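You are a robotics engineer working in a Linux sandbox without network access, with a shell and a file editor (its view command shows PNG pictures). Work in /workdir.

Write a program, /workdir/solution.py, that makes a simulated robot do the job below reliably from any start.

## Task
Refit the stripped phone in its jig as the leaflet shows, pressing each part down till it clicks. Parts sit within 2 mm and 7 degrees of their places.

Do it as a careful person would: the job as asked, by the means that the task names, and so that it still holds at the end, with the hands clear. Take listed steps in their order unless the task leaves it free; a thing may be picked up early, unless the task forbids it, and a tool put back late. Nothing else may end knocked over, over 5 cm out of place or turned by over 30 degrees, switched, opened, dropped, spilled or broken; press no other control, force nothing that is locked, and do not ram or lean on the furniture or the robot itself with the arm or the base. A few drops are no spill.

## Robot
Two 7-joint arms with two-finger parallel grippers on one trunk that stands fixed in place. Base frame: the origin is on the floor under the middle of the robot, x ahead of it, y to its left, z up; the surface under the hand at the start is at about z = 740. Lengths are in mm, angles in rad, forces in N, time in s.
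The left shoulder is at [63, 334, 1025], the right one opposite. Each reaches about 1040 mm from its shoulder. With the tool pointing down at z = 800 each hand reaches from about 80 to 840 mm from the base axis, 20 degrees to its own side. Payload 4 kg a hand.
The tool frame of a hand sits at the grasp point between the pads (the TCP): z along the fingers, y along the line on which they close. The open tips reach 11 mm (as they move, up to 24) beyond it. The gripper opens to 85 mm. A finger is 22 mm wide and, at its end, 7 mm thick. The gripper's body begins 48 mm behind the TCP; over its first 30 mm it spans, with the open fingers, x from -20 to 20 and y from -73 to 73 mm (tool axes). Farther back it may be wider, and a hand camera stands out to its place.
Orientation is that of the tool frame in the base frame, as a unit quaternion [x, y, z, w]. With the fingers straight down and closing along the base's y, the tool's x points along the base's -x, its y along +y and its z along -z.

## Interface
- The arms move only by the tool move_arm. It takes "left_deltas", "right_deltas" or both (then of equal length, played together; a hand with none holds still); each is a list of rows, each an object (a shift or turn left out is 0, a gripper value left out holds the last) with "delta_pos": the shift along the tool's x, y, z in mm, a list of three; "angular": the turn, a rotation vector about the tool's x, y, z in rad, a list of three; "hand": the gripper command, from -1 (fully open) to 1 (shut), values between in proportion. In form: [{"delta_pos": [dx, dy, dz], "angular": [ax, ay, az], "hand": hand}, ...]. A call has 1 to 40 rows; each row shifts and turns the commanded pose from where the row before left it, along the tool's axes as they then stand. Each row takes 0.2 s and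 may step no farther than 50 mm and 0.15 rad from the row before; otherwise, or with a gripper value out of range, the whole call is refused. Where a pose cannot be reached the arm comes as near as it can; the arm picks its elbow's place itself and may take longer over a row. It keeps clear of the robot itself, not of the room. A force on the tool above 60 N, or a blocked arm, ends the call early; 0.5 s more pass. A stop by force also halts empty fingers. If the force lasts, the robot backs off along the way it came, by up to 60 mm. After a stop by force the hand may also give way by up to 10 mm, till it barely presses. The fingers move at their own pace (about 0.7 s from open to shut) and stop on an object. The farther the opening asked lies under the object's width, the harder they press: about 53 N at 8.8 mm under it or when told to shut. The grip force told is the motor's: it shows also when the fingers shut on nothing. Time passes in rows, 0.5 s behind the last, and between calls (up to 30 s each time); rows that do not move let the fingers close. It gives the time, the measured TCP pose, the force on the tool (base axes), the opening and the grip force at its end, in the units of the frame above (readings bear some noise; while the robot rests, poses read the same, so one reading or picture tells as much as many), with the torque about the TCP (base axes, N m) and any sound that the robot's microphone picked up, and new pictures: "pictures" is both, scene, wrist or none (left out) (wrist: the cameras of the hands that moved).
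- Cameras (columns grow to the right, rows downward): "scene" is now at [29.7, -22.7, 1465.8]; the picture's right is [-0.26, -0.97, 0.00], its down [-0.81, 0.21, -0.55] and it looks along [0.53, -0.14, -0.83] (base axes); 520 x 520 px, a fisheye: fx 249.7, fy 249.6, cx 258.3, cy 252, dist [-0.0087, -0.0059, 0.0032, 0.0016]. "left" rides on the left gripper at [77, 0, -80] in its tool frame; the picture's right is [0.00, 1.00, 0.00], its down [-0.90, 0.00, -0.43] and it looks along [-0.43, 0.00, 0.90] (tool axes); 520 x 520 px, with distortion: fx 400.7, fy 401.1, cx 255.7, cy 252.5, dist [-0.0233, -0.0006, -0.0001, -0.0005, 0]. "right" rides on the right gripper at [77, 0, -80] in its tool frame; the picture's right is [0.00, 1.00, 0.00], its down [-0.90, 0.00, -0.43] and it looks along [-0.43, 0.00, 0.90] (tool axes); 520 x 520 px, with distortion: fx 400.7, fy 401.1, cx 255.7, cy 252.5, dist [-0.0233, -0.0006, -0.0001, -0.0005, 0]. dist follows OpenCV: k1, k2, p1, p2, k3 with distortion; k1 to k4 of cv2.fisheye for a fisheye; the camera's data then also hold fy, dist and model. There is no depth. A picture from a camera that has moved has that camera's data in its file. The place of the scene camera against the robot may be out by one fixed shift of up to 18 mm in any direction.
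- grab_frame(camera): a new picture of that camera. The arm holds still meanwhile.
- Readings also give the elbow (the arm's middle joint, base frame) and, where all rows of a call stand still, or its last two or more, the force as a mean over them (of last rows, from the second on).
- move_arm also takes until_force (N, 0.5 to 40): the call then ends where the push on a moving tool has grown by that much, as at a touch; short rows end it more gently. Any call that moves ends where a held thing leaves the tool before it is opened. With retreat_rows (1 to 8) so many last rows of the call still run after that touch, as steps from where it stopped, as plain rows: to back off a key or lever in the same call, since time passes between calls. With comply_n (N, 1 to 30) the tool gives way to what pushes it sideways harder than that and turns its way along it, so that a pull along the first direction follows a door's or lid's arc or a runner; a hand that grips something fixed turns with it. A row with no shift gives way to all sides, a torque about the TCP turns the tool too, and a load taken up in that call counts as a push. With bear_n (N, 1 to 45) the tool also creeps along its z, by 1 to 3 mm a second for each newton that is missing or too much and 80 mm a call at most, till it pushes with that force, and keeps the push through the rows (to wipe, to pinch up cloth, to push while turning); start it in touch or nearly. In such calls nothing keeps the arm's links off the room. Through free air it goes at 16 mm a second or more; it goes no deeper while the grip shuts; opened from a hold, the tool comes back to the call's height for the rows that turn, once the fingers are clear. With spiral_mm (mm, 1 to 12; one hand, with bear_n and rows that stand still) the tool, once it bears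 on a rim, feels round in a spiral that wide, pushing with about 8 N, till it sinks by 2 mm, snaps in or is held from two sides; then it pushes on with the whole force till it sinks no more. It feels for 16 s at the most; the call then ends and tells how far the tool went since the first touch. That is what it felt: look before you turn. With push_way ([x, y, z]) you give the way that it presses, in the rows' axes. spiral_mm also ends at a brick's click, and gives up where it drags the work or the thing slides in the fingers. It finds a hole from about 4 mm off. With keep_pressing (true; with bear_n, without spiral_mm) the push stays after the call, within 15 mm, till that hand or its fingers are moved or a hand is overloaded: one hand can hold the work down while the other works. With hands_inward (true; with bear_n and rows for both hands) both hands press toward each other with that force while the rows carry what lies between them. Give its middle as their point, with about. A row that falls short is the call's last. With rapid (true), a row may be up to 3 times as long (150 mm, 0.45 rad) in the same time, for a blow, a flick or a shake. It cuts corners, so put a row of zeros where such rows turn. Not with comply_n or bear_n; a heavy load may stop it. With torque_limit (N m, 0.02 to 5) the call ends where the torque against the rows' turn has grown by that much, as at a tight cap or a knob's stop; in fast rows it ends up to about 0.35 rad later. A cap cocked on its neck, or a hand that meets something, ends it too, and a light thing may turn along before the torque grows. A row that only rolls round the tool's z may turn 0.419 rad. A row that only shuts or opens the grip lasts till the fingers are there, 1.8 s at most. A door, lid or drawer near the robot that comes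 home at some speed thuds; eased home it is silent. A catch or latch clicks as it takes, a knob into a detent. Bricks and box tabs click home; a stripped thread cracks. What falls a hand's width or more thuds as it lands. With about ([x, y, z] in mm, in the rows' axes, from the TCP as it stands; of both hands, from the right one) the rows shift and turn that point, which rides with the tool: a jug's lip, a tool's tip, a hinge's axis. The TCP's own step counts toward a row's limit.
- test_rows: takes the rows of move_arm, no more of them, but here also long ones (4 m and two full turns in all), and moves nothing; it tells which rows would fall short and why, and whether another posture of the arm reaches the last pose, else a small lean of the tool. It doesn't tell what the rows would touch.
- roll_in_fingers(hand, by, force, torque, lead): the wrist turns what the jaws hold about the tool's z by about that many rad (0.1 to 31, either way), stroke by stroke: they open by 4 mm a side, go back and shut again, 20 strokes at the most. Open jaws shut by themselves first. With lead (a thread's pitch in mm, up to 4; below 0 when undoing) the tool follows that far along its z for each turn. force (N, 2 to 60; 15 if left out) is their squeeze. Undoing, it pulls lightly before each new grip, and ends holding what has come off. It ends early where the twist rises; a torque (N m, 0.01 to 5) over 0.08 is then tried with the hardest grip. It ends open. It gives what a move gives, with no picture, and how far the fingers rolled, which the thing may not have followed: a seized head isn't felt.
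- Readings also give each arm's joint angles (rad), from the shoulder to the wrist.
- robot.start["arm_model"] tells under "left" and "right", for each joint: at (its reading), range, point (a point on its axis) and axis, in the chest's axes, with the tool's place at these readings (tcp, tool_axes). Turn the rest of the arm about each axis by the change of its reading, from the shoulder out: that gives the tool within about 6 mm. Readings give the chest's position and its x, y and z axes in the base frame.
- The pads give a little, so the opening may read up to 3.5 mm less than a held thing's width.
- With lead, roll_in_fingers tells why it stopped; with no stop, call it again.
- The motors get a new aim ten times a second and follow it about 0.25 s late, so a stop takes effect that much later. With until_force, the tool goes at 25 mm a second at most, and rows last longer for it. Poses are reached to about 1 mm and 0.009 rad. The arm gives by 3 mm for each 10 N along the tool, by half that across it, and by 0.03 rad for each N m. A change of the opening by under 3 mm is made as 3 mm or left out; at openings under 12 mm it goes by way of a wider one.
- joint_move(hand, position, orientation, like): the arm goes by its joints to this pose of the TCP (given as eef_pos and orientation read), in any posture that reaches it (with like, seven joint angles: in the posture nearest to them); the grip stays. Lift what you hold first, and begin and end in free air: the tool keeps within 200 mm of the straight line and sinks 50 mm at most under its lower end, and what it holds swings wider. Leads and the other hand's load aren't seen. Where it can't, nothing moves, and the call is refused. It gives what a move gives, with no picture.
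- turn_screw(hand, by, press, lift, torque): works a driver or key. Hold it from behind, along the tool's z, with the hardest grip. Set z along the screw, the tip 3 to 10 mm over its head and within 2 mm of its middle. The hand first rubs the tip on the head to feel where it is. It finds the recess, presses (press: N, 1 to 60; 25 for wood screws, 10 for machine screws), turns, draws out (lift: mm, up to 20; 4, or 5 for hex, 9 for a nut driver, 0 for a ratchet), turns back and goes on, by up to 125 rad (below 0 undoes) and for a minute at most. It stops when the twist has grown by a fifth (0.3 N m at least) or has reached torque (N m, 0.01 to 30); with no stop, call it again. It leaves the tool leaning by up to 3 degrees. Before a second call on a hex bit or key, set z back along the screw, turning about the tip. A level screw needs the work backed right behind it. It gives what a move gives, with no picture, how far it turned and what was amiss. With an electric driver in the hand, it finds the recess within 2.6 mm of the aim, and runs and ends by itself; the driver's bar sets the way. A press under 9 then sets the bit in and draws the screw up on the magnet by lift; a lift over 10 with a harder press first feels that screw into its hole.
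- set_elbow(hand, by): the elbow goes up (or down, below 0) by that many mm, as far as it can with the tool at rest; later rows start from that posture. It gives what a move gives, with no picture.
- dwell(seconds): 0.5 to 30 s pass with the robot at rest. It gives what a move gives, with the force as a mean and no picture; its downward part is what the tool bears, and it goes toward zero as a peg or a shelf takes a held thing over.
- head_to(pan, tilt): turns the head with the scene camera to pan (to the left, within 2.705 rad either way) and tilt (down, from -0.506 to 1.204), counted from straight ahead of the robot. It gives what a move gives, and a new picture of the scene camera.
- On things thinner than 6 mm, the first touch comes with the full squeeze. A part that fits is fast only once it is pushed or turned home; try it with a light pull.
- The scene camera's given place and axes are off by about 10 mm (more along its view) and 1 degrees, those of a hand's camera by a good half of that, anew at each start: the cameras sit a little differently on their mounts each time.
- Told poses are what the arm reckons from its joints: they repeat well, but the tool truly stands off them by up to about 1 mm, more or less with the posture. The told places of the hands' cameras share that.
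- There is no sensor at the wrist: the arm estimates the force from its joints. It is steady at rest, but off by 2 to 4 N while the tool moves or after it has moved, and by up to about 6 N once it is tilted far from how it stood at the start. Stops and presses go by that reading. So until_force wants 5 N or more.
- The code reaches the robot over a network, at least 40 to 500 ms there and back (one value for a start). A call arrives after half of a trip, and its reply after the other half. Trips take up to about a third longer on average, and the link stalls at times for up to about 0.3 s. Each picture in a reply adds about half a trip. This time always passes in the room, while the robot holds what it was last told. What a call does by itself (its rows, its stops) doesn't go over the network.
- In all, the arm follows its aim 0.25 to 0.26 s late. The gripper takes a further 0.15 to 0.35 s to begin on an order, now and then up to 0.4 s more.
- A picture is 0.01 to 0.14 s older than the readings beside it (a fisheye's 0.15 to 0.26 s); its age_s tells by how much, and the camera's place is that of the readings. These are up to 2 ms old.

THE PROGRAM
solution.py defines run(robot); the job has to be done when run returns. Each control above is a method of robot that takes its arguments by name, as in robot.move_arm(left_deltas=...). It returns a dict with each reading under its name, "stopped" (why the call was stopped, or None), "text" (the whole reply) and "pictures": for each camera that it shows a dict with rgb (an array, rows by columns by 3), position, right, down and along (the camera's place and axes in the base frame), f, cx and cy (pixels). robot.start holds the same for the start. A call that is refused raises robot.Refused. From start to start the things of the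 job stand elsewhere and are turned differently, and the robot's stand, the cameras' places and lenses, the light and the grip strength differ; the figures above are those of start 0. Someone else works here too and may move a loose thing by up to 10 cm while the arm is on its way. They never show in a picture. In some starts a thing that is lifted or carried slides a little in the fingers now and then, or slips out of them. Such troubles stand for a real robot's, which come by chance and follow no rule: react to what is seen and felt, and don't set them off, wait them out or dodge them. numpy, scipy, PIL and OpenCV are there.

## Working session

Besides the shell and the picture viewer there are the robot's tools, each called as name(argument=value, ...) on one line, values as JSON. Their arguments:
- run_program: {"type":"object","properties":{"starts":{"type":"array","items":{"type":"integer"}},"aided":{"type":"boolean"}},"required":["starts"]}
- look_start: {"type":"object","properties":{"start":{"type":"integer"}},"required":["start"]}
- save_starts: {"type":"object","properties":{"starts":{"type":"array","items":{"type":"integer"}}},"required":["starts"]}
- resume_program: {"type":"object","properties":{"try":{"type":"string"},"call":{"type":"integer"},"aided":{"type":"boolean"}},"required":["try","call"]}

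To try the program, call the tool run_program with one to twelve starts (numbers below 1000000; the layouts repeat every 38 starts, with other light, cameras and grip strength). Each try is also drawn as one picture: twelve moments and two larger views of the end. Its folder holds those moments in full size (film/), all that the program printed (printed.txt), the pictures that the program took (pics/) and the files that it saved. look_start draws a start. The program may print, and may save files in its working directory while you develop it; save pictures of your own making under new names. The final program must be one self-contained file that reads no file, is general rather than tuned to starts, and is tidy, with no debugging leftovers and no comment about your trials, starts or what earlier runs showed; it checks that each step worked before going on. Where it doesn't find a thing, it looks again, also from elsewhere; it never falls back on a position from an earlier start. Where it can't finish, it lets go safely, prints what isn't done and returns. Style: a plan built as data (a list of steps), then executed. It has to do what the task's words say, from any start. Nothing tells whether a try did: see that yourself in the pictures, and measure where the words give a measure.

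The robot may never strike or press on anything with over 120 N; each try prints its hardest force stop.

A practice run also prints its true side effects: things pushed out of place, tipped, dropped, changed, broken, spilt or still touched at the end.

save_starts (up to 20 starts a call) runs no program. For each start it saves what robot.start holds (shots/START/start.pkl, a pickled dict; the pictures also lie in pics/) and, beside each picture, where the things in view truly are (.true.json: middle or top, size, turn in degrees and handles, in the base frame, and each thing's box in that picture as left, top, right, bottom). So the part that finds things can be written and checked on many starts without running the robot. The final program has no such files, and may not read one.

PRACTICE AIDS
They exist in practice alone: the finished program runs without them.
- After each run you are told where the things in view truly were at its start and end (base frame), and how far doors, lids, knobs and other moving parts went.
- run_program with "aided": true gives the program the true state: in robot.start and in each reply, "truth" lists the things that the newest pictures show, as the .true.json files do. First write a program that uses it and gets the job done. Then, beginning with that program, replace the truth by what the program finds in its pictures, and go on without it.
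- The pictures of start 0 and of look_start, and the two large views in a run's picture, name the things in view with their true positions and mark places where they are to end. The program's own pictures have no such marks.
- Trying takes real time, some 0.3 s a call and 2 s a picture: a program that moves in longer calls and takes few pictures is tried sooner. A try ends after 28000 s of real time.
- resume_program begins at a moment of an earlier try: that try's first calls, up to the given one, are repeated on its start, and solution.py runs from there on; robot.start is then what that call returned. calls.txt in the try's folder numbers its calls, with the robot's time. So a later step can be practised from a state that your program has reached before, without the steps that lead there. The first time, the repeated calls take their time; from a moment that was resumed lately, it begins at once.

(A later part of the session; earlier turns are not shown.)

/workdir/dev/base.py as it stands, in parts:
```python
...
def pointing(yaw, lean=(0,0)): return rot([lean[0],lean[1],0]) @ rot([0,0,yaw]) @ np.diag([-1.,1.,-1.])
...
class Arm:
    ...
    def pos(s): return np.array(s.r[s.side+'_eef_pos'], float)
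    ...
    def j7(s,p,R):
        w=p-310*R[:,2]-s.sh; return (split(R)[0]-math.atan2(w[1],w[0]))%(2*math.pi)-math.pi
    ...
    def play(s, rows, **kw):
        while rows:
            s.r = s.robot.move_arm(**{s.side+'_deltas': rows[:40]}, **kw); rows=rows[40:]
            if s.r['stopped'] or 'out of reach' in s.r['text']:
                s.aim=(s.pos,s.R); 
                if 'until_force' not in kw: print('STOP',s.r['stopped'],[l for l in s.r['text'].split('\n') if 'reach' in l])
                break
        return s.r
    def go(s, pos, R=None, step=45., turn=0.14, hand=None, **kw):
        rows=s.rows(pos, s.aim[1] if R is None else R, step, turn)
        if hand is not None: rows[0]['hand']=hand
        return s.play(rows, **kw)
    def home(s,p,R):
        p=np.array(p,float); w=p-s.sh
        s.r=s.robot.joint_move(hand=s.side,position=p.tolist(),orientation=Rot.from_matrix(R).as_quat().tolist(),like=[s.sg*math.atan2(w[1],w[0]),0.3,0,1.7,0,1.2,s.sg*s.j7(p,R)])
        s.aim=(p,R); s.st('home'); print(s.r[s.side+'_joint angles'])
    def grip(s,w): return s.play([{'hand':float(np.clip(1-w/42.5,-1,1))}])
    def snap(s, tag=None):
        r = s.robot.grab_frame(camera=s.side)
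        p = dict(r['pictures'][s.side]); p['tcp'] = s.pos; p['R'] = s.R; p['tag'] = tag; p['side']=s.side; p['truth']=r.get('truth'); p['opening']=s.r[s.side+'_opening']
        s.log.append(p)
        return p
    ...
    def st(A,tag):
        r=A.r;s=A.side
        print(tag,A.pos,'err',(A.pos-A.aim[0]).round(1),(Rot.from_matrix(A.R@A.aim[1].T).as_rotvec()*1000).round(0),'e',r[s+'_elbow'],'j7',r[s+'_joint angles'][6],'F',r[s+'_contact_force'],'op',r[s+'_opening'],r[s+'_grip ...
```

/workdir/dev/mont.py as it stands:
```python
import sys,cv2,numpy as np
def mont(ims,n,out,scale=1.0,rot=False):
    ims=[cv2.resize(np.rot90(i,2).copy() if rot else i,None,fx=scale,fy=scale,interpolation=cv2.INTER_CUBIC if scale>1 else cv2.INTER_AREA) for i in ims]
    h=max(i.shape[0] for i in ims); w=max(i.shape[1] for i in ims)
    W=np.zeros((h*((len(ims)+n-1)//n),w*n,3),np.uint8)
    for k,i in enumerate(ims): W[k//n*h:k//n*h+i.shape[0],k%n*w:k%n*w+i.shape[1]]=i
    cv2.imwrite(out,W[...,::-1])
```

View /workdir/runs/009_start8/pics/000_scene.png

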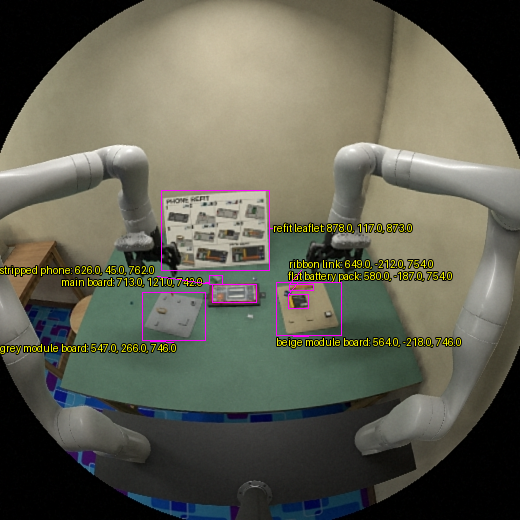

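```bash
cd /workdir && cat > dev/v1.py <<'E'
exec(open('/workdir/dev/lib.py').read())
L=pickle.load(open('runs/006_start8/log.pkl','rb'))
print([p['tag'] for p in L])
mont([L[i]['rgb'] for i in (0,5,12,20)],2,'pics/a.png',1.0,True)
E
python3 dev/v1.py
```

```text
['hand-1', 'hand-0.6', 'hand-0.2', 'hand0.2', 'hand0.5', 'hand0.7', 'hand0.8', 'hand0.9', 'hand1', 'hand0.5', 'hand-1', 'ph0', 'ph0', 'ph0', 'ph0', 'ph0', 'ph0', 'ph-0.8', 'ph-1.57', 'ph-1.57', 'ph-1.57', 'ph-1.57', 'ph-1.57', 'ph-1.57', 'ph-2.4', 'ph-3.14', 'ph-3.14', 'ph-3.14', 'ph-3.14', 'ph-3.14', 'ph-3.14', 'ph-4.0', 'ph-4.7', 'ph-4.7', 'ph-4.7', 'touch1', 'touch0.2', 'touch-0.4', 'touch-1']
```

View /workdir/pics/a.png

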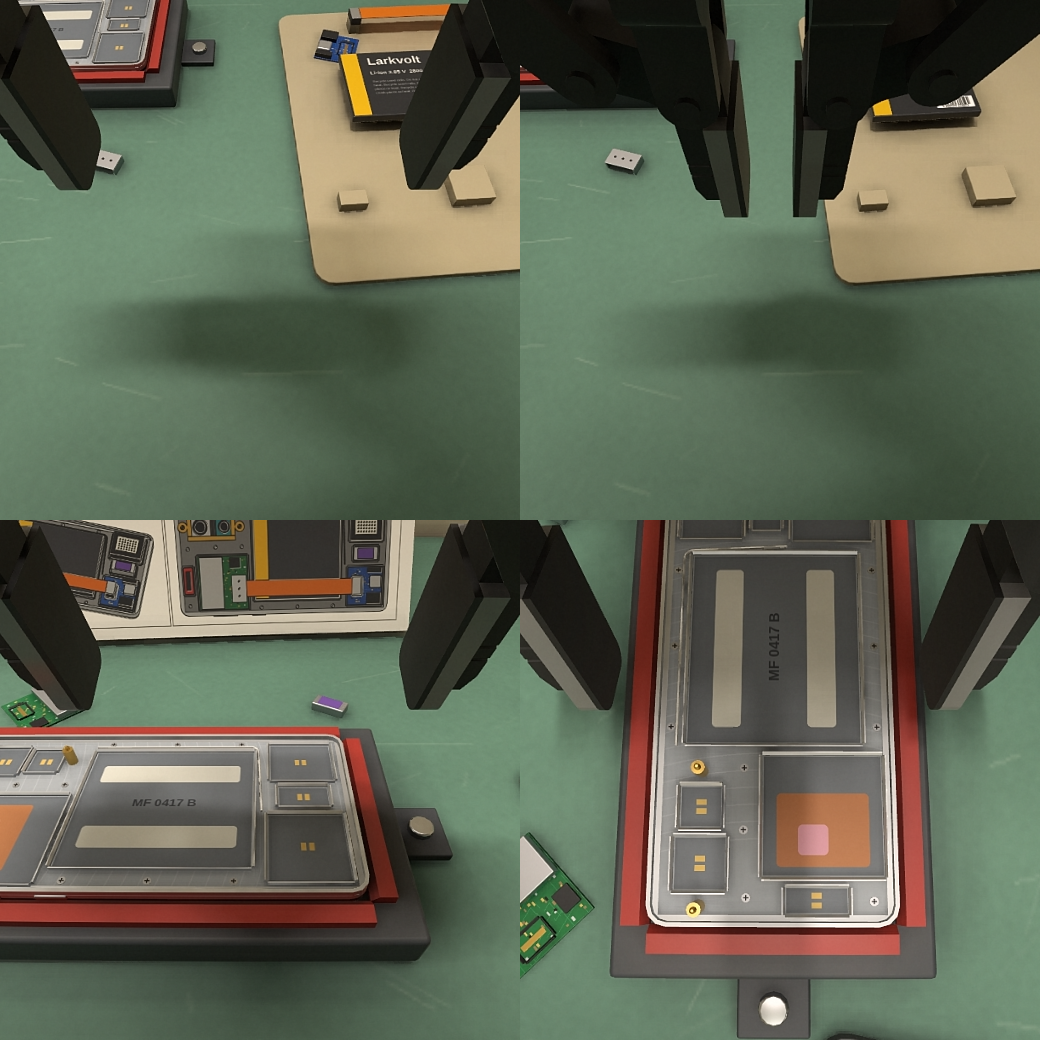

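```bash
cd /workdir && cat > dev/lay.py <<'E'
import json,glob,sys
short={'large camera':'L','small camera':'S','earpiece':'E','camera clamp':'C','main board':'M','plug guard':'G','buzzer motor':'Z','charging board':'H','speaker box':'P','flat battery pack':'B','ribbon link':'R','stripped phone':'ph'}
def truth(s):
    T={}
    for f in glob.glob(f'/workdir/shots/{s%38}/pics/*.true.json'):
        for t in json.load(open(f))['things']: T[t['name']]=t
    return T
if __name__=='__main__':
    for s in map(int,sys.argv[1:]):
        T=truth(s); print(s,' '.join(f"{v}{int(T[k]['centre'][0])},{int(T[k]['centre'][1])},{int(T[k]['centre'][2])-740}"+(f"t{T[k]['tilt']}" if T[k]['tilt']>2 else '') for k,v in short.items() if k in T and v in 'SEMGZHph'))
E
python3 dev/lay.py 6 9 10 12 13 18 21 22 25 27 31 33 35 36 37
```

```text
6 S599,218,8 E664,288,2 M495,131,2 G488,-107,3 Z740,-87,2 H619,-306,7 ph626,-55,22
9 S445,27,3 E533,-3,2 M522,388,2 G555,191,3 Z773,-16,2 H702,-91,7 ph626,45,22
10 S722,147,3 E561,347,2 M467,233,7 G439,31,3 Z406,-199,2 H514,-39,2 ph626,-5,22
12 S723,156,3 E544,204,7 M719,73,2 G534,9,3 Z697,-177,2 H533,-288,7 ph626,-5,22
13 S594,425,3 M553,111,2 Z661,-285,7 H667,-236,7 ph676,-5,22
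18 S535,-131,3 E684,357,2 M481,-73,2 Z581,-294,7 H704,-88,2 ph626,-55,22
21 S589,100,3 E464,320,2 M537,70,2 G547,401,3 Z609,-245,7 H477,-56,2 ph676,95,22
22 S748,92,3 E564,482,2 M538,350,2 G418,120,3 Z516,71,2 H725,21,2 ph626,45,22
25 S711,45,3 E517,198,2 M630,292,7 G499,120,3 Z571,-316,7 H514,-12,2 ph626,45,22
27 S540,46,3 E792,289,2 M493,266,7 G768,246,3 Z534,159,2 H419,-99,2 ph626,-5,22
31 S778,21,3 E522,261,7 M761,102,2 G752,284,3 Z751,-302,7 H456,-202,2 ph676,-5,22
33 S736,116,3 E481,249,2 M689,362,2 G531,147,3 Z750,45,2 H463,-166,2 ph676,-5,22
35 S797,422,3 E703,158,2 M570,277,7 G453,360,3 Z494,18,2 H566,-96,7 ph626,95,22
36 S579,146,3 E709,81,2 M421,62,2 G537,52,3 Z517,112,2 H528,-57,2 ph626,-5,22
37 E742,171,2 M485,325,2 G468,-7,3 Z690,-230,7 H532,-60,2 ph626,45,22
```

```bash
cd /workdir && cat > dev/e5.py <<'E'
PI=math.pi
def tipd(w): return math.sqrt(57.5**2-(w/2-5.5)**2)-33
def run(robot):
    log=[]
    R=Arm(robot,'right',log); L=Arm(robot,'left',log)
    T={t['name']:t for t in robot.start['truth']}
    def upd(p):
        for t in p['truth'] or []: T[t['name']]=t
    L.home([400,330,980],pointing(-1.57)); R.home([400,-330,980],pointing(1.57))
    upd(R.snap('s')); upd(L.snap('s'))
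    ph=np.array(T['stripped phone']['centre'])
    # name, u, v, close along u?, width, tip height over foot, extra yaw
    plan=[('small camera',-43,22,0,12,2.0,0),('large camera',-60,22,0,15,2.0,PI/2),('buzzer motor',60,3,0,9,2.0,PI),('earpiece',-70.5,-13,0,18,2.0,PI),('main board',-45.5,-15,0,36,1.8,0)]
    last=None
    for n,u,v,alu,w,th,ex in plan:
        t=T[n]; c=np.array(t['centre']); A=L if c[1]>0 else R
        if last is not None and last is not A: last.go(last.aim[0]*[1,1,0]+[0,0,880]); last.go([400,-last.sg*380,950],pointing(1.57*-last.sg))
        last=A
        y0=math.radians(t['yaw'])+alu*PI/2+ex; tgt=np.array([ph[0]+v,ph[1]-u,760.]); y1=-PI/2+alu*PI/2
        k=min((0,1),key=lambda k:max(abs(A.j7(c,pointing(y0+k*PI))),abs(A.j7(tgt,pointing(y1+k*PI)))))
        y0+=k*PI;y1+=k*PI
        A.go(A.aim[0]*[1,1,0]+[0,0,850]); A.go([*c[:2],830],pointing(y0),hand=1-(w+12)/42.5)
        z=t['foot_top_z'][0]+th+tipd(w)
        A.go([*c[:2],z+15]); A.play([{}]*2); A.snap('pre '+n); A.go([*c[:2],z],step=8); A.play([{}]*2); A.st('down '+n)
        A.grip(max(0,w-9)); A.play([{}]*2); A.st('grip')
        A.go([*c[:2],830]); upd(A.snap('held '+n))
        A.go([*tgt[:2],830],pointing(y1)); 
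        zz=760+th+tipd(w)
        A.go([*tgt[:2],zz+12]); A.play([{}]*2)
        for i in range(2):
            upd(A.snap('over '+n)); t=T[n]; e=tgt[:2]-t['centre'][:2]; print(n,t['centre'],t['yaw'],t['tilt'],t['foot_top_z'],'e',e,A.pos)
            if i==0 and abs(e).max()>0.6: A.go(A.aim[0]+[*e,0]); A.play([{}]*2)
        for F in (6,8,10,10):
            r=A.go(A.aim[0]*[1,1,0]+[0,0,zz-14],step=2,until_force=F); A.st(f'press{F} dz={A.pos[2]-zz:.1f}')
            if 'click' in r['text']: print(r['text']); print({k:v for k,v in r.items() if k not in ('text','truth','pictures') and not k.startswith(('left','right'))}); break
        A.grip(w+7); A.go(A.aim[0]*[1,1,0]+[0,0,800]); upd(A.snap('done '+n)); t=T[n]; print(n,t['centre'],t['yaw'],t['tilt'],t['foot_top_z'],'tgt',tgt)
    pickle.dump(log,open('log.pkl','wb'))
E
cat dev/base.py dev/e5.py > solution.py
```

```text
(no output)
```

run_program(starts=[25], aided=true)

```text
start 25: the program ran to its end; ended at 199 s after 131 calls; force stops 0; side effects: none; picture: runs/010_start25/film.png
truly, at the start (base frame, mm): large camera middle [767.0, 244.0, 755.0], turned -94.0 degrees; small camera middle [711.0, 45.0, 743.0], turned -15.0 degrees; earpiece middle [517.0, 198.0, 742.0], turned -23.0 degrees; main board middle [630.0, 292.0, 747.0], turned 144.0 degrees; plug guard middle [499.0, 120.0, 743.0], turned -161.0 degrees; buzzer motor middle [571.0, -316.0, 747.0], turned -149.0 degrees; charging board middle [514.0, -12.0, 742.0], turned 29.0 degrees; speaker box middle [526.0, -286.0, 755.0], turned -97.0 degrees; flat battery pack middle [609.0, -200.0, 754.0], turned -97.0 degrees; ribbon link middle [672.0, -238.0, 754.0], turned -97.0 degrees; beige module board middle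 [588.0, -228.0, 746.0], turned -97.0 degrees; stripped phone middle [626.0, 45.0, 762.0], turned -90.0 degrees; grey module board middle [716.0, 308.0, 746.0], turned -94.0 degrees; refit leaflet middle [845.0, -68.0, 873.0], turned -92.0 degrees
truly, at the end (base frame, mm): large camera middle [648.0, 105.0, 765.0], turned -179.0 degrees; small camera middle [647.0, 88.0, 764.0], turned -88.0 degrees; earpiece middle [612.0, 116.0, 764.0], turned 89.0 degrees; main board middle [611.0, 90.0, 764.0], turned -90.0 degrees; plug guard middle [499.0, 120.0, 743.0], turned -161.0 degrees; buzzer motor middle [571.0, -315.0, 747.0], turned -149.0 degrees; charging board middle [514.0, -12.0, 742.0], turned 29.0 degrees; speaker box middle [526.0, -287.0, 755.0], turned -97.0 degrees; flat battery pack middle [609.0, -201.0, 754.0], turned -97.0 degrees; ribbon link middle [672.0, -238.0, 754.0], turned -97.0 degrees; stripped phone middle [626.0, 45.0, 762.0], turned -90.0 degrees; grey module board middle [716.0, 308.0, 746.0], turned -94.0 degrees; refit leaflet middle [845.0, -68.0, 873.0], turned -92.0 degrees; beige module board middle [588.0, -228.0, 746.0], turned -97.0 degrees
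4 (left hand): the force on the tool changed by as much as was asked; the commanded pose now lies on the row's line, as far along as th []
press10 dz=1.4 [613.8 115.7 787.8] err [0. 0. 0.] [0. 0. 0.] e [366.9, 194.1, 1278.1] j7 -1.85 F [-1.8, -1.8, 2.2] op 18.0 30.6 t 161.3 stopped in row 5 (left hand): the force on the tool changed by as much as was asked; the commanded pose now lies on the row's line, as far along as th []
press10 dz=1.4 [613.8 115.7 787.8] err [0. 0. 0.] [0. 0. 0.] e [366.9, 194.1, 1278.1] j7 -1.85 F [-1.0, -1.1, 1.2] op 18.0 31.4 t 163.1 stopped in row 5 (left hand): the force on the tool changed by as much as was asked; the commanded pose now lies on the row's line, as far along as th []
earpiece [614.0, 116.0, 764.0] 90.0 0 [761.0, 766.0] tgt [613.  115.5 760. ]
down main board [630.3 292.8 768.7] err [ 0.3  0.8 -1.2] [-3.  3. -4.] e [398.0, 382.9, 1270.1] j7 0.29 F [-0.2, -1.8, 2.2] op 48.1 0.0 t 175.2  []
grip [629.3 292.6 768.8] err [-0.7  0.6 -1.1] [-2.  1. -4.] e [397.1, 383.0, 1270.8] j7 0.288 F [-0.3, -1.9, 1.3] op 35.1 35.2 t 178.1  []
main board [611.0, 92.0, 774.0] -90.0 0 [772.0, 777.0] e [ 0.  -1.5] [610.7  91.1 796. ]
main board [610.0, 90.0, 774.0] -90.0 0 [772.0, 777.0] e [1.  0.5] [610.2  89.9 796. ]
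press6 dz=0.4 [610.2  89.9 785.3] err [0. 0. 0.] [0. 0. 0.] e [363.9, 175.0, 1269.9] j7 -1.871 F [-0.4, -1.4, 1.9] op 35.1 34.3 t 190.6 stopped in row 9 (left hand): the force on the tool changed by as much as was asked; the commanded pose now lies on the row's line, as far along as th []
press8 dz=0.5 [610.4  89.8 785.4] err [0. 0. 0.] [0. 0. 0.] e [364.2, 174.0, 1270.0] j7 -1.869 F [-0.1, -0.9, 1.0] op 35.1 34.6 t 192.1 stopped in row 4 (left hand): the force on the tool changed by as much as was asked; the commanded pose now lies on the row's line, as far along as th []
press10 dz=0.4 [610.5  89.8 785.3] err [0. 0. 0.] [0. 0. 0.] e [364.2, 174.0, 1270.0] j7 -1.869 F [-0.9, -1.1, 1.0] op 35.1 34.3 t 193.9 stopped in row 5 (left hand): the force on the tool changed by as much as was asked; the commanded pose now lies on the row's line, as far along as th []
press10 dz=0.4 [610.5  89.8 785.3] err [0. 0. 0.] [0. 0. 0.] e [364.2, 174.0, 1270.0] j7 -1.868 F [-1.4, -1.1, 1.3] op 34.8 34.6 t 195.7 stopped in row 5 (left hand): the force on the tool changed by as much as was asked; the commanded pose now lies on the row's line, as far along as th []
main board [611.0, 90.0, 764.0] -90.0 0 [761.0, 766.0] tgt [611.   90.5 760. ]
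```

```bash
cd /workdir && cut -c1-190 runs/010_start25/printed.txt | sed 's/stopped in row.*//' | head -60
```

```text
home [400.1 330.4 979.5] err [ 0.1  0.4 -0.5] [-3. -0. -1.] e [125.0, 341.9, 1440.1] j7 -1.585 F [-0.6, -1.2, -0.4] op 85.3 0.0 t 12.7  []
[-0.094, 0.157, -0.099, 1.916, 0.016, 1.068, -1.585]
home [ 400.1 -329.8  980.2] err [0.1 0.2 0.2] [-3.  0.  4.] e [123.9, -341.8, 1439.9] j7 -1.592 F [1.6, 0.5, -0.8] op 85.3 0.0 t 25.1  []
[-0.105, 0.157, -0.119, 1.915, 0.024, 1.07, -1.592]
down small camera [711.   45.1 766.7] err [0.  0.1 0.2] [ 2. -0.  1.] e [448.0, 207.1, 1132.9] j7 -0.274 F [0.3, -1.2, 0.1] op 24.1 0.1 t 37.1  []
grip [711.   45.1 766.7] err [0.  0.1 0.2] [ 2. -0.  1.] e [448.0, 207.1, 1132.9] j7 -0.274 F [0.3, -1.2, 0.1] op 11.9 31.2 t 39.4  []
small camera [648.0, 88.0, 775.0] -90.0 0 [772.0, 778.0] e [0. 0.] [648.4  88.1 798.9]
small camera [648.0, 88.0, 775.0] -90.0 0 [772.0, 778.0] e [0. 0.] [648.4  88.1 798.9]
press6 dz=1.8 [648.3  88.2 788.3] err [0. 0. 0.] [0. 0. 0.] e [436.9, 293.1, 1208.1] j7 0.815 F [-1.0, -1.1, 1.3] op 11.9 31.6 t 48.6 
press8 dz=1.8 [648.5  88.3 788.3] err [0. 0. 0.] [0. 0. 0.] e [437.0, 291.9, 1208.0] j7 0.817 F [-1.8, -1.8, 1.6] op 11.9 31.7 t 50.2 
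press10 dz=1.8 [648.4  88.3 788.3] err [0. 0. 0.] [0. 0. 0.] e [436.2, 293.0, 1208.8] j7 0.813 F [-2.1, -1.5, 1.1] op 11.9 30.9 t 52.0 
press10 dz=1.8 [648.5  88.4 788.3] err [0. 0. 0.] [0. 0. 0.] e [436.2, 293.0, 1208.8] j7 0.815 F [-0.8, -0.4, 0.6] op 11.9 30.8 t 53.8 
small camera [648.0, 88.0, 764.0] -90.0 0 [761.0, 767.0] tgt [648.  88. 760.]
down large camera [766.5 243.7 778.3] err [-0.5 -0.3 -0.2] [-2.  4. -0.] e [465.9, 321.1, 1134.9] j7 -0.159 F [-0.6, -1.5, 0.5] op 26.7 0.2 t 65.2  []
grip [766.5 243.7 778.2] err [-0.5 -0.3 -0.3] [-2.  4. -0.] e [465.9, 321.1, 1134.9] j7 -0.159 F [-0.3, -1.5, 0.5] op 14.8 35.0 t 68.2  []
large camera [647.0, 104.0, 776.0] 180.0 0 [773.0, 779.0] e [1. 1.] [647.4 104.8 799.1]
large camera [649.0, 106.0, 775.0] 180.0 0 [772.0, 778.0] e [-1. -1.] [648.8 106.3 798.2]
press6 dz=1.1 [649.  105.9 787.6] err [0. 0. 0.] [0. 0. 0.] e [435.9, 305.0, 1213.2] j7 0.838 F [-1.0, -2.3, 2.1] op 14.8 34.9 t 81.1 
press8 dz=1.1 [649.1 105.7 787.6] err [0. 0. 0.] [0. 0. 0.] e [435.9, 304.0, 1213.0] j7 0.84 F [-1.8, -1.5, 2.2] op 14.8 34.6 t 82.8 
press10 dz=1.1 [649.2 105.7 787.6] err [0. 0. 0.] [0. 0. 0.] e [434.9, 303.9, 1213.0] j7 0.84 F [-1.3, -1.3, 2.1] op 14.8 34.7 t 84.5 
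press10 dz=1.1 [649.1 105.6 787.6] err [0. 0. 0.] [0. 0. 0.] e [434.9, 303.9, 1213.0] j7 0.841 F [-1.4, -1.1, 2.1] op 14.8 35.2 t 86.2 
large camera [649.0, 105.0, 765.0] 180.0 0 [761.0, 768.0] tgt [648. 105. 760.]
down buzzer motor [ 570.9 -315.5  772.6] err [-0.1  0.5  1.1] [-4.  1.  6.] e [369.0, -432.1, 1292.1] j7 0.038 F [1.0, -0.2, 0.3] op 21.2 0.0 t 102.2  []
grip [ 571.1 -314.7  774.2] err [0.1 1.3 2.7] [-4. -1.  6.] e [368.0, -432.2, 1293.1] j7 0.04 F [0.5, 0.0, 3.3] op 0.0 33.4 t 104.9  []
STOP 
buzzer motor [571.0, -315.0, 747.0] -149.0 0 [745.0, 750.0] e [ 58. 300.] [628.9 -15.2 798.5]
STOP None ['right hand out of reach, approached as far as the arm can: row 3 (row 3: joint 4 at its end (1 is at the shoulder); short by 12.0 mm and 0.0 rad)']
buzzer motor [571.0, -315.0, 747.0] -149.0 0 [745.0, 750.0] e [ 58. 300.] [650.8 101.3 798.7]
press6 dz=6.3 [650.5 101.8 792.8] err [0. 0. 0.] [0. 0. 0.] e [399.9, -89.0, 1083.0] j7 -2.201 F [0.9, 0.3, 1.0] op 0.0 34.1 t 117.9 
press8 dz=6.3 [650.7 101.8 792.8] err [0. 0. 0.] [0. 0. 0.] e [399.9, -89.0, 1083.0] j7 -2.201 F [1.7, 0.5, 0.8] op 0.0 33.9 t 119.4 
press10 dz=6.3 [650.8 102.  792.8] err [0. 0. 0.] [0. 0. 0.] e [400.1, -88.9, 1084.1] j7 -2.199 F [1.5, 0.3, 1.0] op 0.0 34.0 t 121.3 
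press10 dz=6.3 [650.8 101.8 792.8] err [0. 0. 0.] [0. 0. 0.] e [400.0, -89.9, 1087.0] j7 -2.199 F [1.5, 0.6, 1.0] op 0.0 34.3 t 123.2 
buzzer motor [571.0, -315.0, 747.0] -149.0 0 [745.0, 750.0] tgt [629. -15. 760.]
STOP None ['right hand out of reach, approached as far as the arm can: row 1 (row 1: joint 4 at its end (1 is at the shoulder); short by 10.0 mm and 0.0 rad)']
down earpiece [516.4 197.6 766.3] err [-0.6 -0.4 -0.1] [-5. -3. -3.] e [359.9, 322.0, 1319.9] j7 -0.227 F [-0.8, -2.0, 0.6] op 29.9 0.1 t 143.4  []
grip [516.4 197.6 766.3] err [-0.6 -0.4 -0.1] [-5. -3. -3.] e [359.9, 322.0, 1319.9] j7 -0.227 F [-0.8, -2.0, 0.7] op 18.0 31.2 t 146.0  []
earpiece [612.0, 115.0, 775.0] 90.0 0 [772.0, 777.0] e [1.  0.5] [612.2 115.2 798.4]
earpiece [613.0, 115.0, 775.0] 90.0 0 [772.0, 777.0] e [0.  0.5] [613.2 115.5 798.3]
press6 dz=1.4 [613.7 115.7 787.8] err [0. 0. 0.] [0. 0. 0.] e [366.9, 194.1, 1278.1] j7 -1.852 F [-1.1, -1.8, 1.3] op 18.0 31.0 t 158.1 
press8 dz=1.4 [613.8 115.7 787.8] err [0. 0. 0.] [0. 0. 0.] e [366.9, 194.1, 1278.1] j7 -1.852 F [-1.2, -1.6, 1.7] op 18.0 31.2 t 159.7 
press10 dz=1.4 [613.8 115.7 787.8] err [0. 0. 0.] [0. 0. 0.] e [366.9, 194.1, 1278.1] j7 -1.85 F [-1.8, -1.8, 2.2] op 18.0 30.6 t 161.3 
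press10 dz=1.4 [613.8 115.7 787.8] err [0. 0. 0.] [0. 0. 0.] e [366.9, 194.1, 1278.1] j7 -1.85 F [-1.0, -1.1, 1.2] op 18.0 31.4 t 163.1 
earpiece [614.0, 116.0, 764.0] 90.0 0 [761.0, 766.0] tgt [613.  115.5 760. ]
down main board [630.3 292.8 768.7] err [ 0.3  0.8 -1.2] [-3.  3. -4.] e [398.0, 382.9, 1270.1] j7 0.29 F [-0.2, -1.8, 2.2] op 48.1 0.0 t 175.2  []
grip [629.3 292.6 768.8] err [-0.7  0.6 -1.1] [-2.  1. -4.] e [397.1, 383.0, 1270.8] j7 0.288 F [-0.3, -1.9, 1.3] op 35.1 35.2 t 178.1  []
main board [611.0, 92.0, 774.0] -90.0 0 [772.0, 777.0] e [ 0.  -1.5] [610.7  91.1 796. ]
main board [610.0, 90.0, 774.0] -90.0 0 [772.0, 777.0] e [1.  0.5] [610.2  89.9 796. ]
press6 dz=0.4 [610.2  89.9 785.3] err [0. 0. 0.] [0. 0. 0.] e [363.9, 175.0, 1269.9] j7 -1.871 F [-0.4, -1.4, 1.9] op 35.1 34.3 t 190.6 
press8 dz=0.5 [610.4  89.8 785.4] err [0. 0. 0.] [0. 0. 0.] e [364.2, 174.0, 1270.0] j7 -1.869 F [-0.1, -0.9, 1.0] op 35.1 34.6 t 192.1 
press10 dz=0.4 [610.5  89.8 785.3] err [0. 0. 0.] [0. 0. 0.] e [364.2, 174.0, 1270.0] j7 -1.869 F [-0.9, -1.1, 1.0] op 35.1 34.3 t 193.9 
press10 dz=0.4 [610.5  89.8 785.3] err [0. 0. 0.] [0. 0. 0.] e [364.2, 174.0, 1270.0] j7 -1.868 F [-1.4, -1.1, 1.3] op 34.8 34.6 t 195.7 
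main board [611.0, 90.0, 764.0] -90.0 0 [761.0, 766.0] tgt [611.   90.5 760. ]
```

```bash
cd /workdir && cat > dev/v1.py <<'E'
exec(open('/workdir/dev/lib.py').read())
L=pickle.load(open(sys.argv[1],'rb'))
print([(i,p['tag']) for i,p in enumerate(L)])
if len(sys.argv)>2: mont([L[int(i)]['rgb'] for i in sys.argv[3:]],int(sys.argv[2]),'pics/a.png',1.0,True)
E
python3 dev/v1.py runs/010_start25/log.pkl 3 5 6 10 11 25 26
```

```text
[(0, 's'), (1, 's'), (2, 'pre small camera'), (3, 'held small camera'), (4, 'over small camera'), (5, 'over small camera'), (6, 'done small camera'), (7, 'pre large camera'), (8, 'held large camera'), (9, 'over large camera'), (10, 'over large camera'), (11, 'done large camera'), (12, 'pre buzzer motor'), (13, 'held buzzer motor'), (14, 'over buzzer motor'), (15, 'over buzzer motor'), (16, 'done buzzer motor'), (17, 'pre earpiece'), (18, 'held earpiece'), (19, 'over earpiece'), (20, 'over earpiece'), (21, 'done earpiece'), (22, 'pre main board'), (23, 'held main board'), (24, 'over main board'), (25, 'over main board'), (26, 'done main board')]
```

View /workdir/pics/a.png

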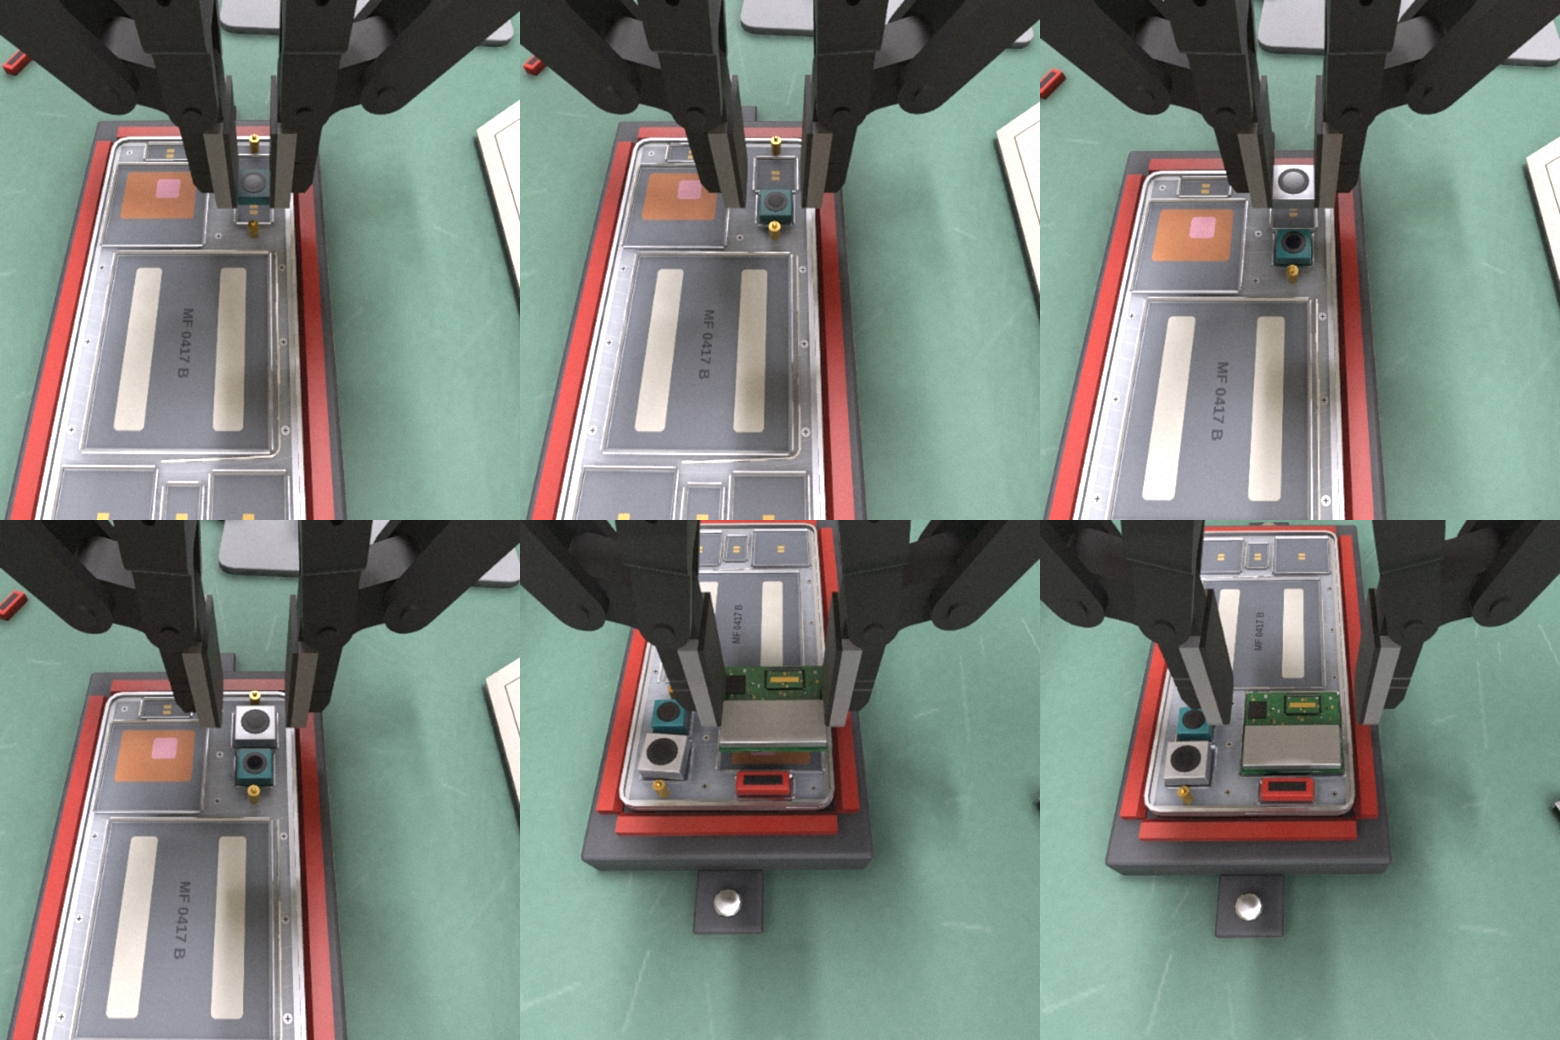

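```bash
cd /workdir && python3 dev/v1.py runs/010_start25/log.pkl 2 12 13 >/dev/null
```

```text
(no output)
```

View /workdir/pics/a.png

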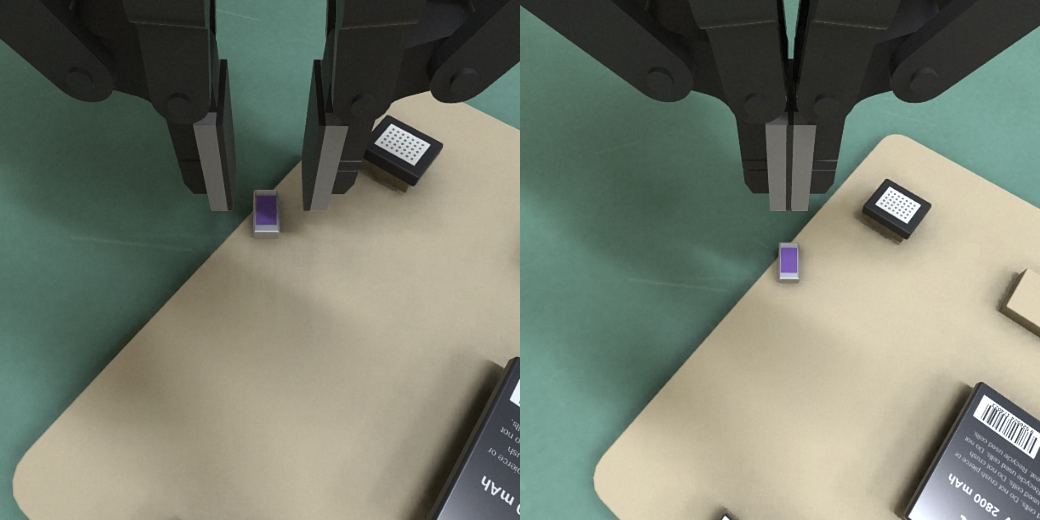

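```bash
cd /workdir && tail -3 runs/010_start25/calls.txt; cat > dev/e6.py <<'E'
PI=math.pi
def run(robot):
    log=[]
    L=Arm(robot,'left',log); A=L
    T={}
    def upd(p):
        for t in p['truth'] or []: T[t['name']]=t
    ph=np.array([626,45,760.])
    A.go(A.aim[0]+[0,0,20]); A.grip(0)
    for n,u,v,h in [('small camera',-43,22,6),('large camera',-60,22,6),('earpiece',-70.5,-13,5),('main board',-49,-15,4)]:
        tgt=np.array([ph[0]+v,ph[1]-u,760.]); zz=760+h+24.2
        A.go([*tgt[:2],zz+10]); A.play([{}]*2)
        for F in (6,12,18,24,32,40):
            r=A.go([*tgt[:2],zz-25],step=3,until_force=F); A.st(f'{n} press{F} dz={A.pos[2]-zz:.1f}')
            print('   ',r['text'][:600].replace('\n',' | ') if F==40 or 'lick' in r['text'] else '')
            if 'lick' in r['text']: print({k:v for k,v in r.items() if k not in ('text','truth','pictures') and not k.startswith(('left','right'))}); break
        A.go([*tgt[:2],zz+20]); upd(A.snap('done '+n)); t=T[n]; print(n,t['centre'],t['yaw'],t['tilt'],t['foot_top_z'],'tgt',tgt)
    pickle.dump(log,open('log.pkl','wb'))
E
cat dev/base.py dev/e6.py > solution.py
```

```text
129 197.3 s move_arm
130 198.2 s move_arm
131 198.3 s grab_frame
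```

resume_program(try="runs/010_start25", call=131, aided=true)

```text
start 25: the program ran to its end; ended at 264 s after 42 calls; force stops 0; side effects: none; picture: runs/011_start25/film.png
truly, at the start (base frame, mm): large camera middle [767.0, 244.0, 755.0], turned -94.0 degrees; small camera middle [711.0, 45.0, 743.0], turned -15.0 degrees; earpiece middle [517.0, 198.0, 742.0], turned -23.0 degrees; main board middle [630.0, 292.0, 747.0], turned 144.0 degrees; plug guard middle [499.0, 120.0, 743.0], turned -161.0 degrees; buzzer motor middle [571.0, -316.0, 747.0], turned -149.0 degrees; charging board middle [514.0, -12.0, 742.0], turned 29.0 degrees; speaker box middle [526.0, -286.0, 755.0], turned -97.0 degrees; flat battery pack middle [609.0, -200.0, 754.0], turned -97.0 degrees; ribbon link middle [672.0, -238.0, 754.0], turned -97.0 degrees; beige module board middle [588.0, -228.0, 746.0], turned -97.0 degrees; stripped phone middle [626.0, 45.0, 762.0], turned -90.0 degrees; grey module board middle [716.0, 308.0, 746.0], turned -94.0 degrees; refit leaflet middle [845.0, -68.0, 873.0], turned -92.0 degrees
truly, at the end (base frame, mm): large camera middle [648.0, 105.0, 764.0], turned -178.0 degrees; small camera middle [648.0, 88.0, 764.0], turned -89.0 degrees; earpiece middle [613.0, 116.0, 763.0], turned 89.0 degrees; main board middle [611.0, 90.0, 762.0], turned -89.0 degrees; plug guard middle [499.0, 120.0, 743.0], turned -161.0 degrees; buzzer motor middle [571.0, -315.0, 747.0], turned -149.0 degrees; charging board middle [514.0, -12.0, 742.0], turned 29.0 degrees; speaker box middle [526.0, -287.0, 755.0], turned -97.0 degrees; flat battery pack middle [609.0, -201.0, 754.0], turned -97.0 degrees; ribbon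 link middle [672.0, -238.0, 754.0], turned -97.0 degrees; stripped phone middle [626.0, 45.0, 762.0], turned -90.0 degrees; grey module board middle [716.0, 308.0, 746.0], turned -94.0 degrees; refit leaflet middle [845.0, -68.0, 873.0], turned -92.0 degrees; beige module board middle [588.0, -228.0, 746.0], turned -97.0 degrees
 0.] [0. 0. 0.] e [359.9, 170.0, 1272.0] j7 -1.833 F [-1.2, -1.2, 2.2] op 0.0 33.6 t 251.9 stopped in row 5 (left hand): the force on the tool changed by as much as was asked; the commanded pose now lies on the row's line, as far along as th []
    
main board press12 dz=1.6 [610.6  93.6 789.8] err [0. 0. 0.] [0. 0. 0.] e [359.9, 170.0, 1272.0] j7 -1.833 F [-1.2, -1.3, 1.9] op 0.0 33.6 t 253.4 stopped in row 4 (left hand): the force on the tool changed by as much as was asked; the commanded pose now lies on the row's line, as far along as th []
    
main board press18 dz=0.4 [610.4  93.7 788.6] err [0. 0. 0.] [0. 0. 0.] e [360.0, 169.0, 1271.9] j7 -1.831 F [-0.9, -2.4, 0.9] op 0.0 35.5 t 255.3 stopped in row 6 (left hand): the force on the tool changed by as much as was asked; the commanded pose now lies on the row's line, as far along as th ['heard: snap']
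    
main board press24 dz=0.3 [610.1  93.6 788.5] err [0. 0. 0.] [0. 0. 0.] e [360.0, 169.0, 1271.9] j7 -1.829 F [-1.9, -1.1, 3.3] op 0.0 34.0 t 257.5 stopped in row 7 (left hand): the force on the tool changed by as much as was asked; the commanded pose now lies on the row's line, as far along as th []
    
main board press32 dz=0.3 [610.   93.8 788.5] err [0. 0. 0.] [0. 0. 0.] e [360.0, 168.0, 1272.0] j7 -1.827 F [-1.9, 0.2, 4.1] op 0.0 33.7 t 259.9 stopped in row 9 (left hand): the force on the tool changed by as much as was asked; the commanded pose now lies on the row's line, as far along as th []
    
main board press40 dz=0.2 [610.1  93.8 788.4] err [0. 0. 0.] [0. 0. 0.] e [359.1, 167.9, 1271.8] j7 -1.826 F [-1.6, -0.9, 5.0] op 0.0 33.8 t 262.8 stopped in row 9 (left hand): the force on the tool changed by as much as was asked; the commanded pose now lies on the row's line, as far along as th []
    time: 262.8 | left_eef_pos: [610.1, 93.8, 788.4] | left_orientation: [0.708, 0.706, -0.002, 0.001] | left_contact_force: [-1.6, -0.9, 5.0] | left_moment: [0.36, -0.06, -0.07] | left_opening: 0.0 | left_grip_force: 33.8 | left_joint angles: [0.511, 0.939, 0.223, 1.237, -0.22, 0.988, -1.826] | left_elbow: [359.1, 167.9, 1271.8] | right_eef_pos: [399.9, -380.2, 950.1] | right_orientation: [0.708, 0.706, 0.0, 0.001] | right_contact_force: [0.4, -0.1, -0.5] | right_moment: [-0.1, 0.15, -0.05] | right_opening: 15.9 | right_grip_force: 0.0 | right_joint angles: [-0.829, 0.309, -0.853, 1.948, 0.278, 1.004, 1.415] | right_elbow: [137
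main board [611.0, 90.0, 762.0] -89.0 0 [760.0, 765.0] tgt [611.  94. 760.]
```

```bash
cd /workdir; ls runs; sed -E 's/err \[.*j7 [-0-9.]+//; s/stopped in row.*as th//' runs/011_start25/printed.txt | grep -v '^ *$' | cut -c1-170
```

```text
002_start1
004_start8
005_start8
006_start8
007_start23
008_start23
009_start8
010_start25
011_start25
small camera press6 dz=1.6 [648.5  89.  791.8]  F [-0.2, -0.9, 1.5] op 0.0 33.9 t 204.7  []
small camera press12 dz=1.6 [648.2  88.9 791.8]  F [-1.1, -2.0, 1.9] op 0.0 33.9 t 206.3  []
small camera press18 dz=1.6 [648.4  89.  791.8]  F [-0.6, -1.8, 2.2] op 0.0 33.9 t 208.1  []
small camera press24 dz=1.5 [648.1  89.  791.7]  F [-0.5, -1.3, 3.8] op 0.0 34.3 t 210.1  []
small camera press32 dz=1.3 [648.1  89.  791.5]  F [-1.9, -1.2, 4.2] op 0.0 34.0 t 212.6  []
small camera press40 dz=1.2 [648.   89.  791.4]  F [-1.6, -0.3, 5.7] op 0.0 34.0 t 215.6  []
    time: 215.6 | left_eef_pos: [648.0, 89.0, 791.4] | left_orientation: [0.705, 0.709, 0.002, 0.001] | left_contact_force: [-1.6, -0.3, 5.7] | left_moment: [0.36, -0.05,
small camera [648.0, 88.0, 764.0] -89.0 0 [761.0, 767.0] tgt [648.  88. 760.]
large camera press6 dz=1.7 [648.4 104.2 791.9]  F [-1.4, -1.0, 1.8] op 0.0 34.3 t 220.7  []
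large camera press12 dz=1.7 [648.5 104.2 791.9]  F [-0.6, -1.3, 1.9] op 0.0 34.1 t 222.3  []
large camera press18 dz=1.0 [648.2 104.  791.2]  F [-0.5, -2.1, 0.8] op 0.0 34.7 t 224.2  ['heard: snap']
large camera press24 dz=0.6 [648.6 104.4 790.8]  F [-1.8, -0.8, 1.9] op 0.0 33.9 t 226.3  []
large camera press32 dz=0.6 [649.1 104.9 790.8]  F [-1.3, -0.8, 3.6] op 0.0 33.9 t 228.9  []
large camera press40 dz=-0.3 [649.1 104.7 789.9]  F [-14.0, 5.1, 38.1] op 0.0 33.3 t 231.4  []
    time: 231.4 | left_eef_pos: [649.1, 104.7, 789.9] | left_orientation: [0.709, 0.705, 0.002, 0.003] | left_contact_force: [-14.0, 5.1, 38.1] | left_moment: [0.42, 0.22
large camera [648.0, 105.0, 764.0] -178.0 0 [760.0, 767.0] tgt [648. 105. 760.]
earpiece press6 dz=1.1 [612.7 114.5 790.3]  F [-0.6, -1.0, 1.7] op 0.0 34.2 t 236.3  []
earpiece press12 dz=0.3 [613.  114.2 789.5]  F [-0.4, -1.8, 1.3] op 0.0 34.0 t 237.9  ['heard: snap']
earpiece press18 dz=0.2 [613.1 114.3 789.4]  F [-1.1, -1.2, 1.9] op 0.0 34.0 t 239.9  []
earpiece press24 dz=0.1 [612.6 114.6 789.3]  F [0.2, 0.5, 3.5] op 0.0 34.3 t 242.1  []
earpiece press32 dz=0.4 [613.6 114.9 789.6]  F [0.3, -1.7, 4.0] op 0.0 34.0 t 244.5  []
earpiece press40 dz=-0.7 [614.1 115.  788.5]  F [-11.1, 3.6, 40.3] op 0.0 34.4 t 247.0  []
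    time: 247.0 | left_eef_pos: [614.1, 115.0, 788.5] | left_orientation: [0.707, 0.707, -0.001, 0.004] | left_contact_force: [-11.1, 3.6, 40.3] | left_moment: [0.46, 0.3
earpiece [613.0, 116.0, 763.0] 89.0 0 [760.0, 765.0] tgt [613.  115.5 760. ]
main board press6 dz=1.6 [610.2  93.7 789.8]  F [-1.2, -1.2, 2.2] op 0.0 33.6 t 251.9  []
main board press12 dz=1.6 [610.6  93.6 789.8]  F [-1.2, -1.3, 1.9] op 0.0 33.6 t 253.4  []
main board press18 dz=0.4 [610.4  93.7 788.6]  F [-0.9, -2.4, 0.9] op 0.0 35.5 t 255.3  ['heard: snap']
main board press24 dz=0.3 [610.1  93.6 788.5]  F [-1.9, -1.1, 3.3] op 0.0 34.0 t 257.5  []
main board press32 dz=0.3 [610.   93.8 788.5]  F [-1.9, 0.2, 4.1] op 0.0 33.7 t 259.9  []
main board press40 dz=0.2 [610.1  93.8 788.4]  F [-1.6, -0.9, 5.0] op 0.0 33.8 t 262.8  []
    time: 262.8 | left_eef_pos: [610.1, 93.8, 788.4] | left_orientation: [0.708, 0.706, -0.002, 0.001] | left_contact_force: [-1.6, -0.9, 5.0] | left_moment: [0.36, -0.06
main board [611.0, 90.0, 762.0] -89.0 0 [760.0, 765.0] tgt [611.  94. 760.]
```

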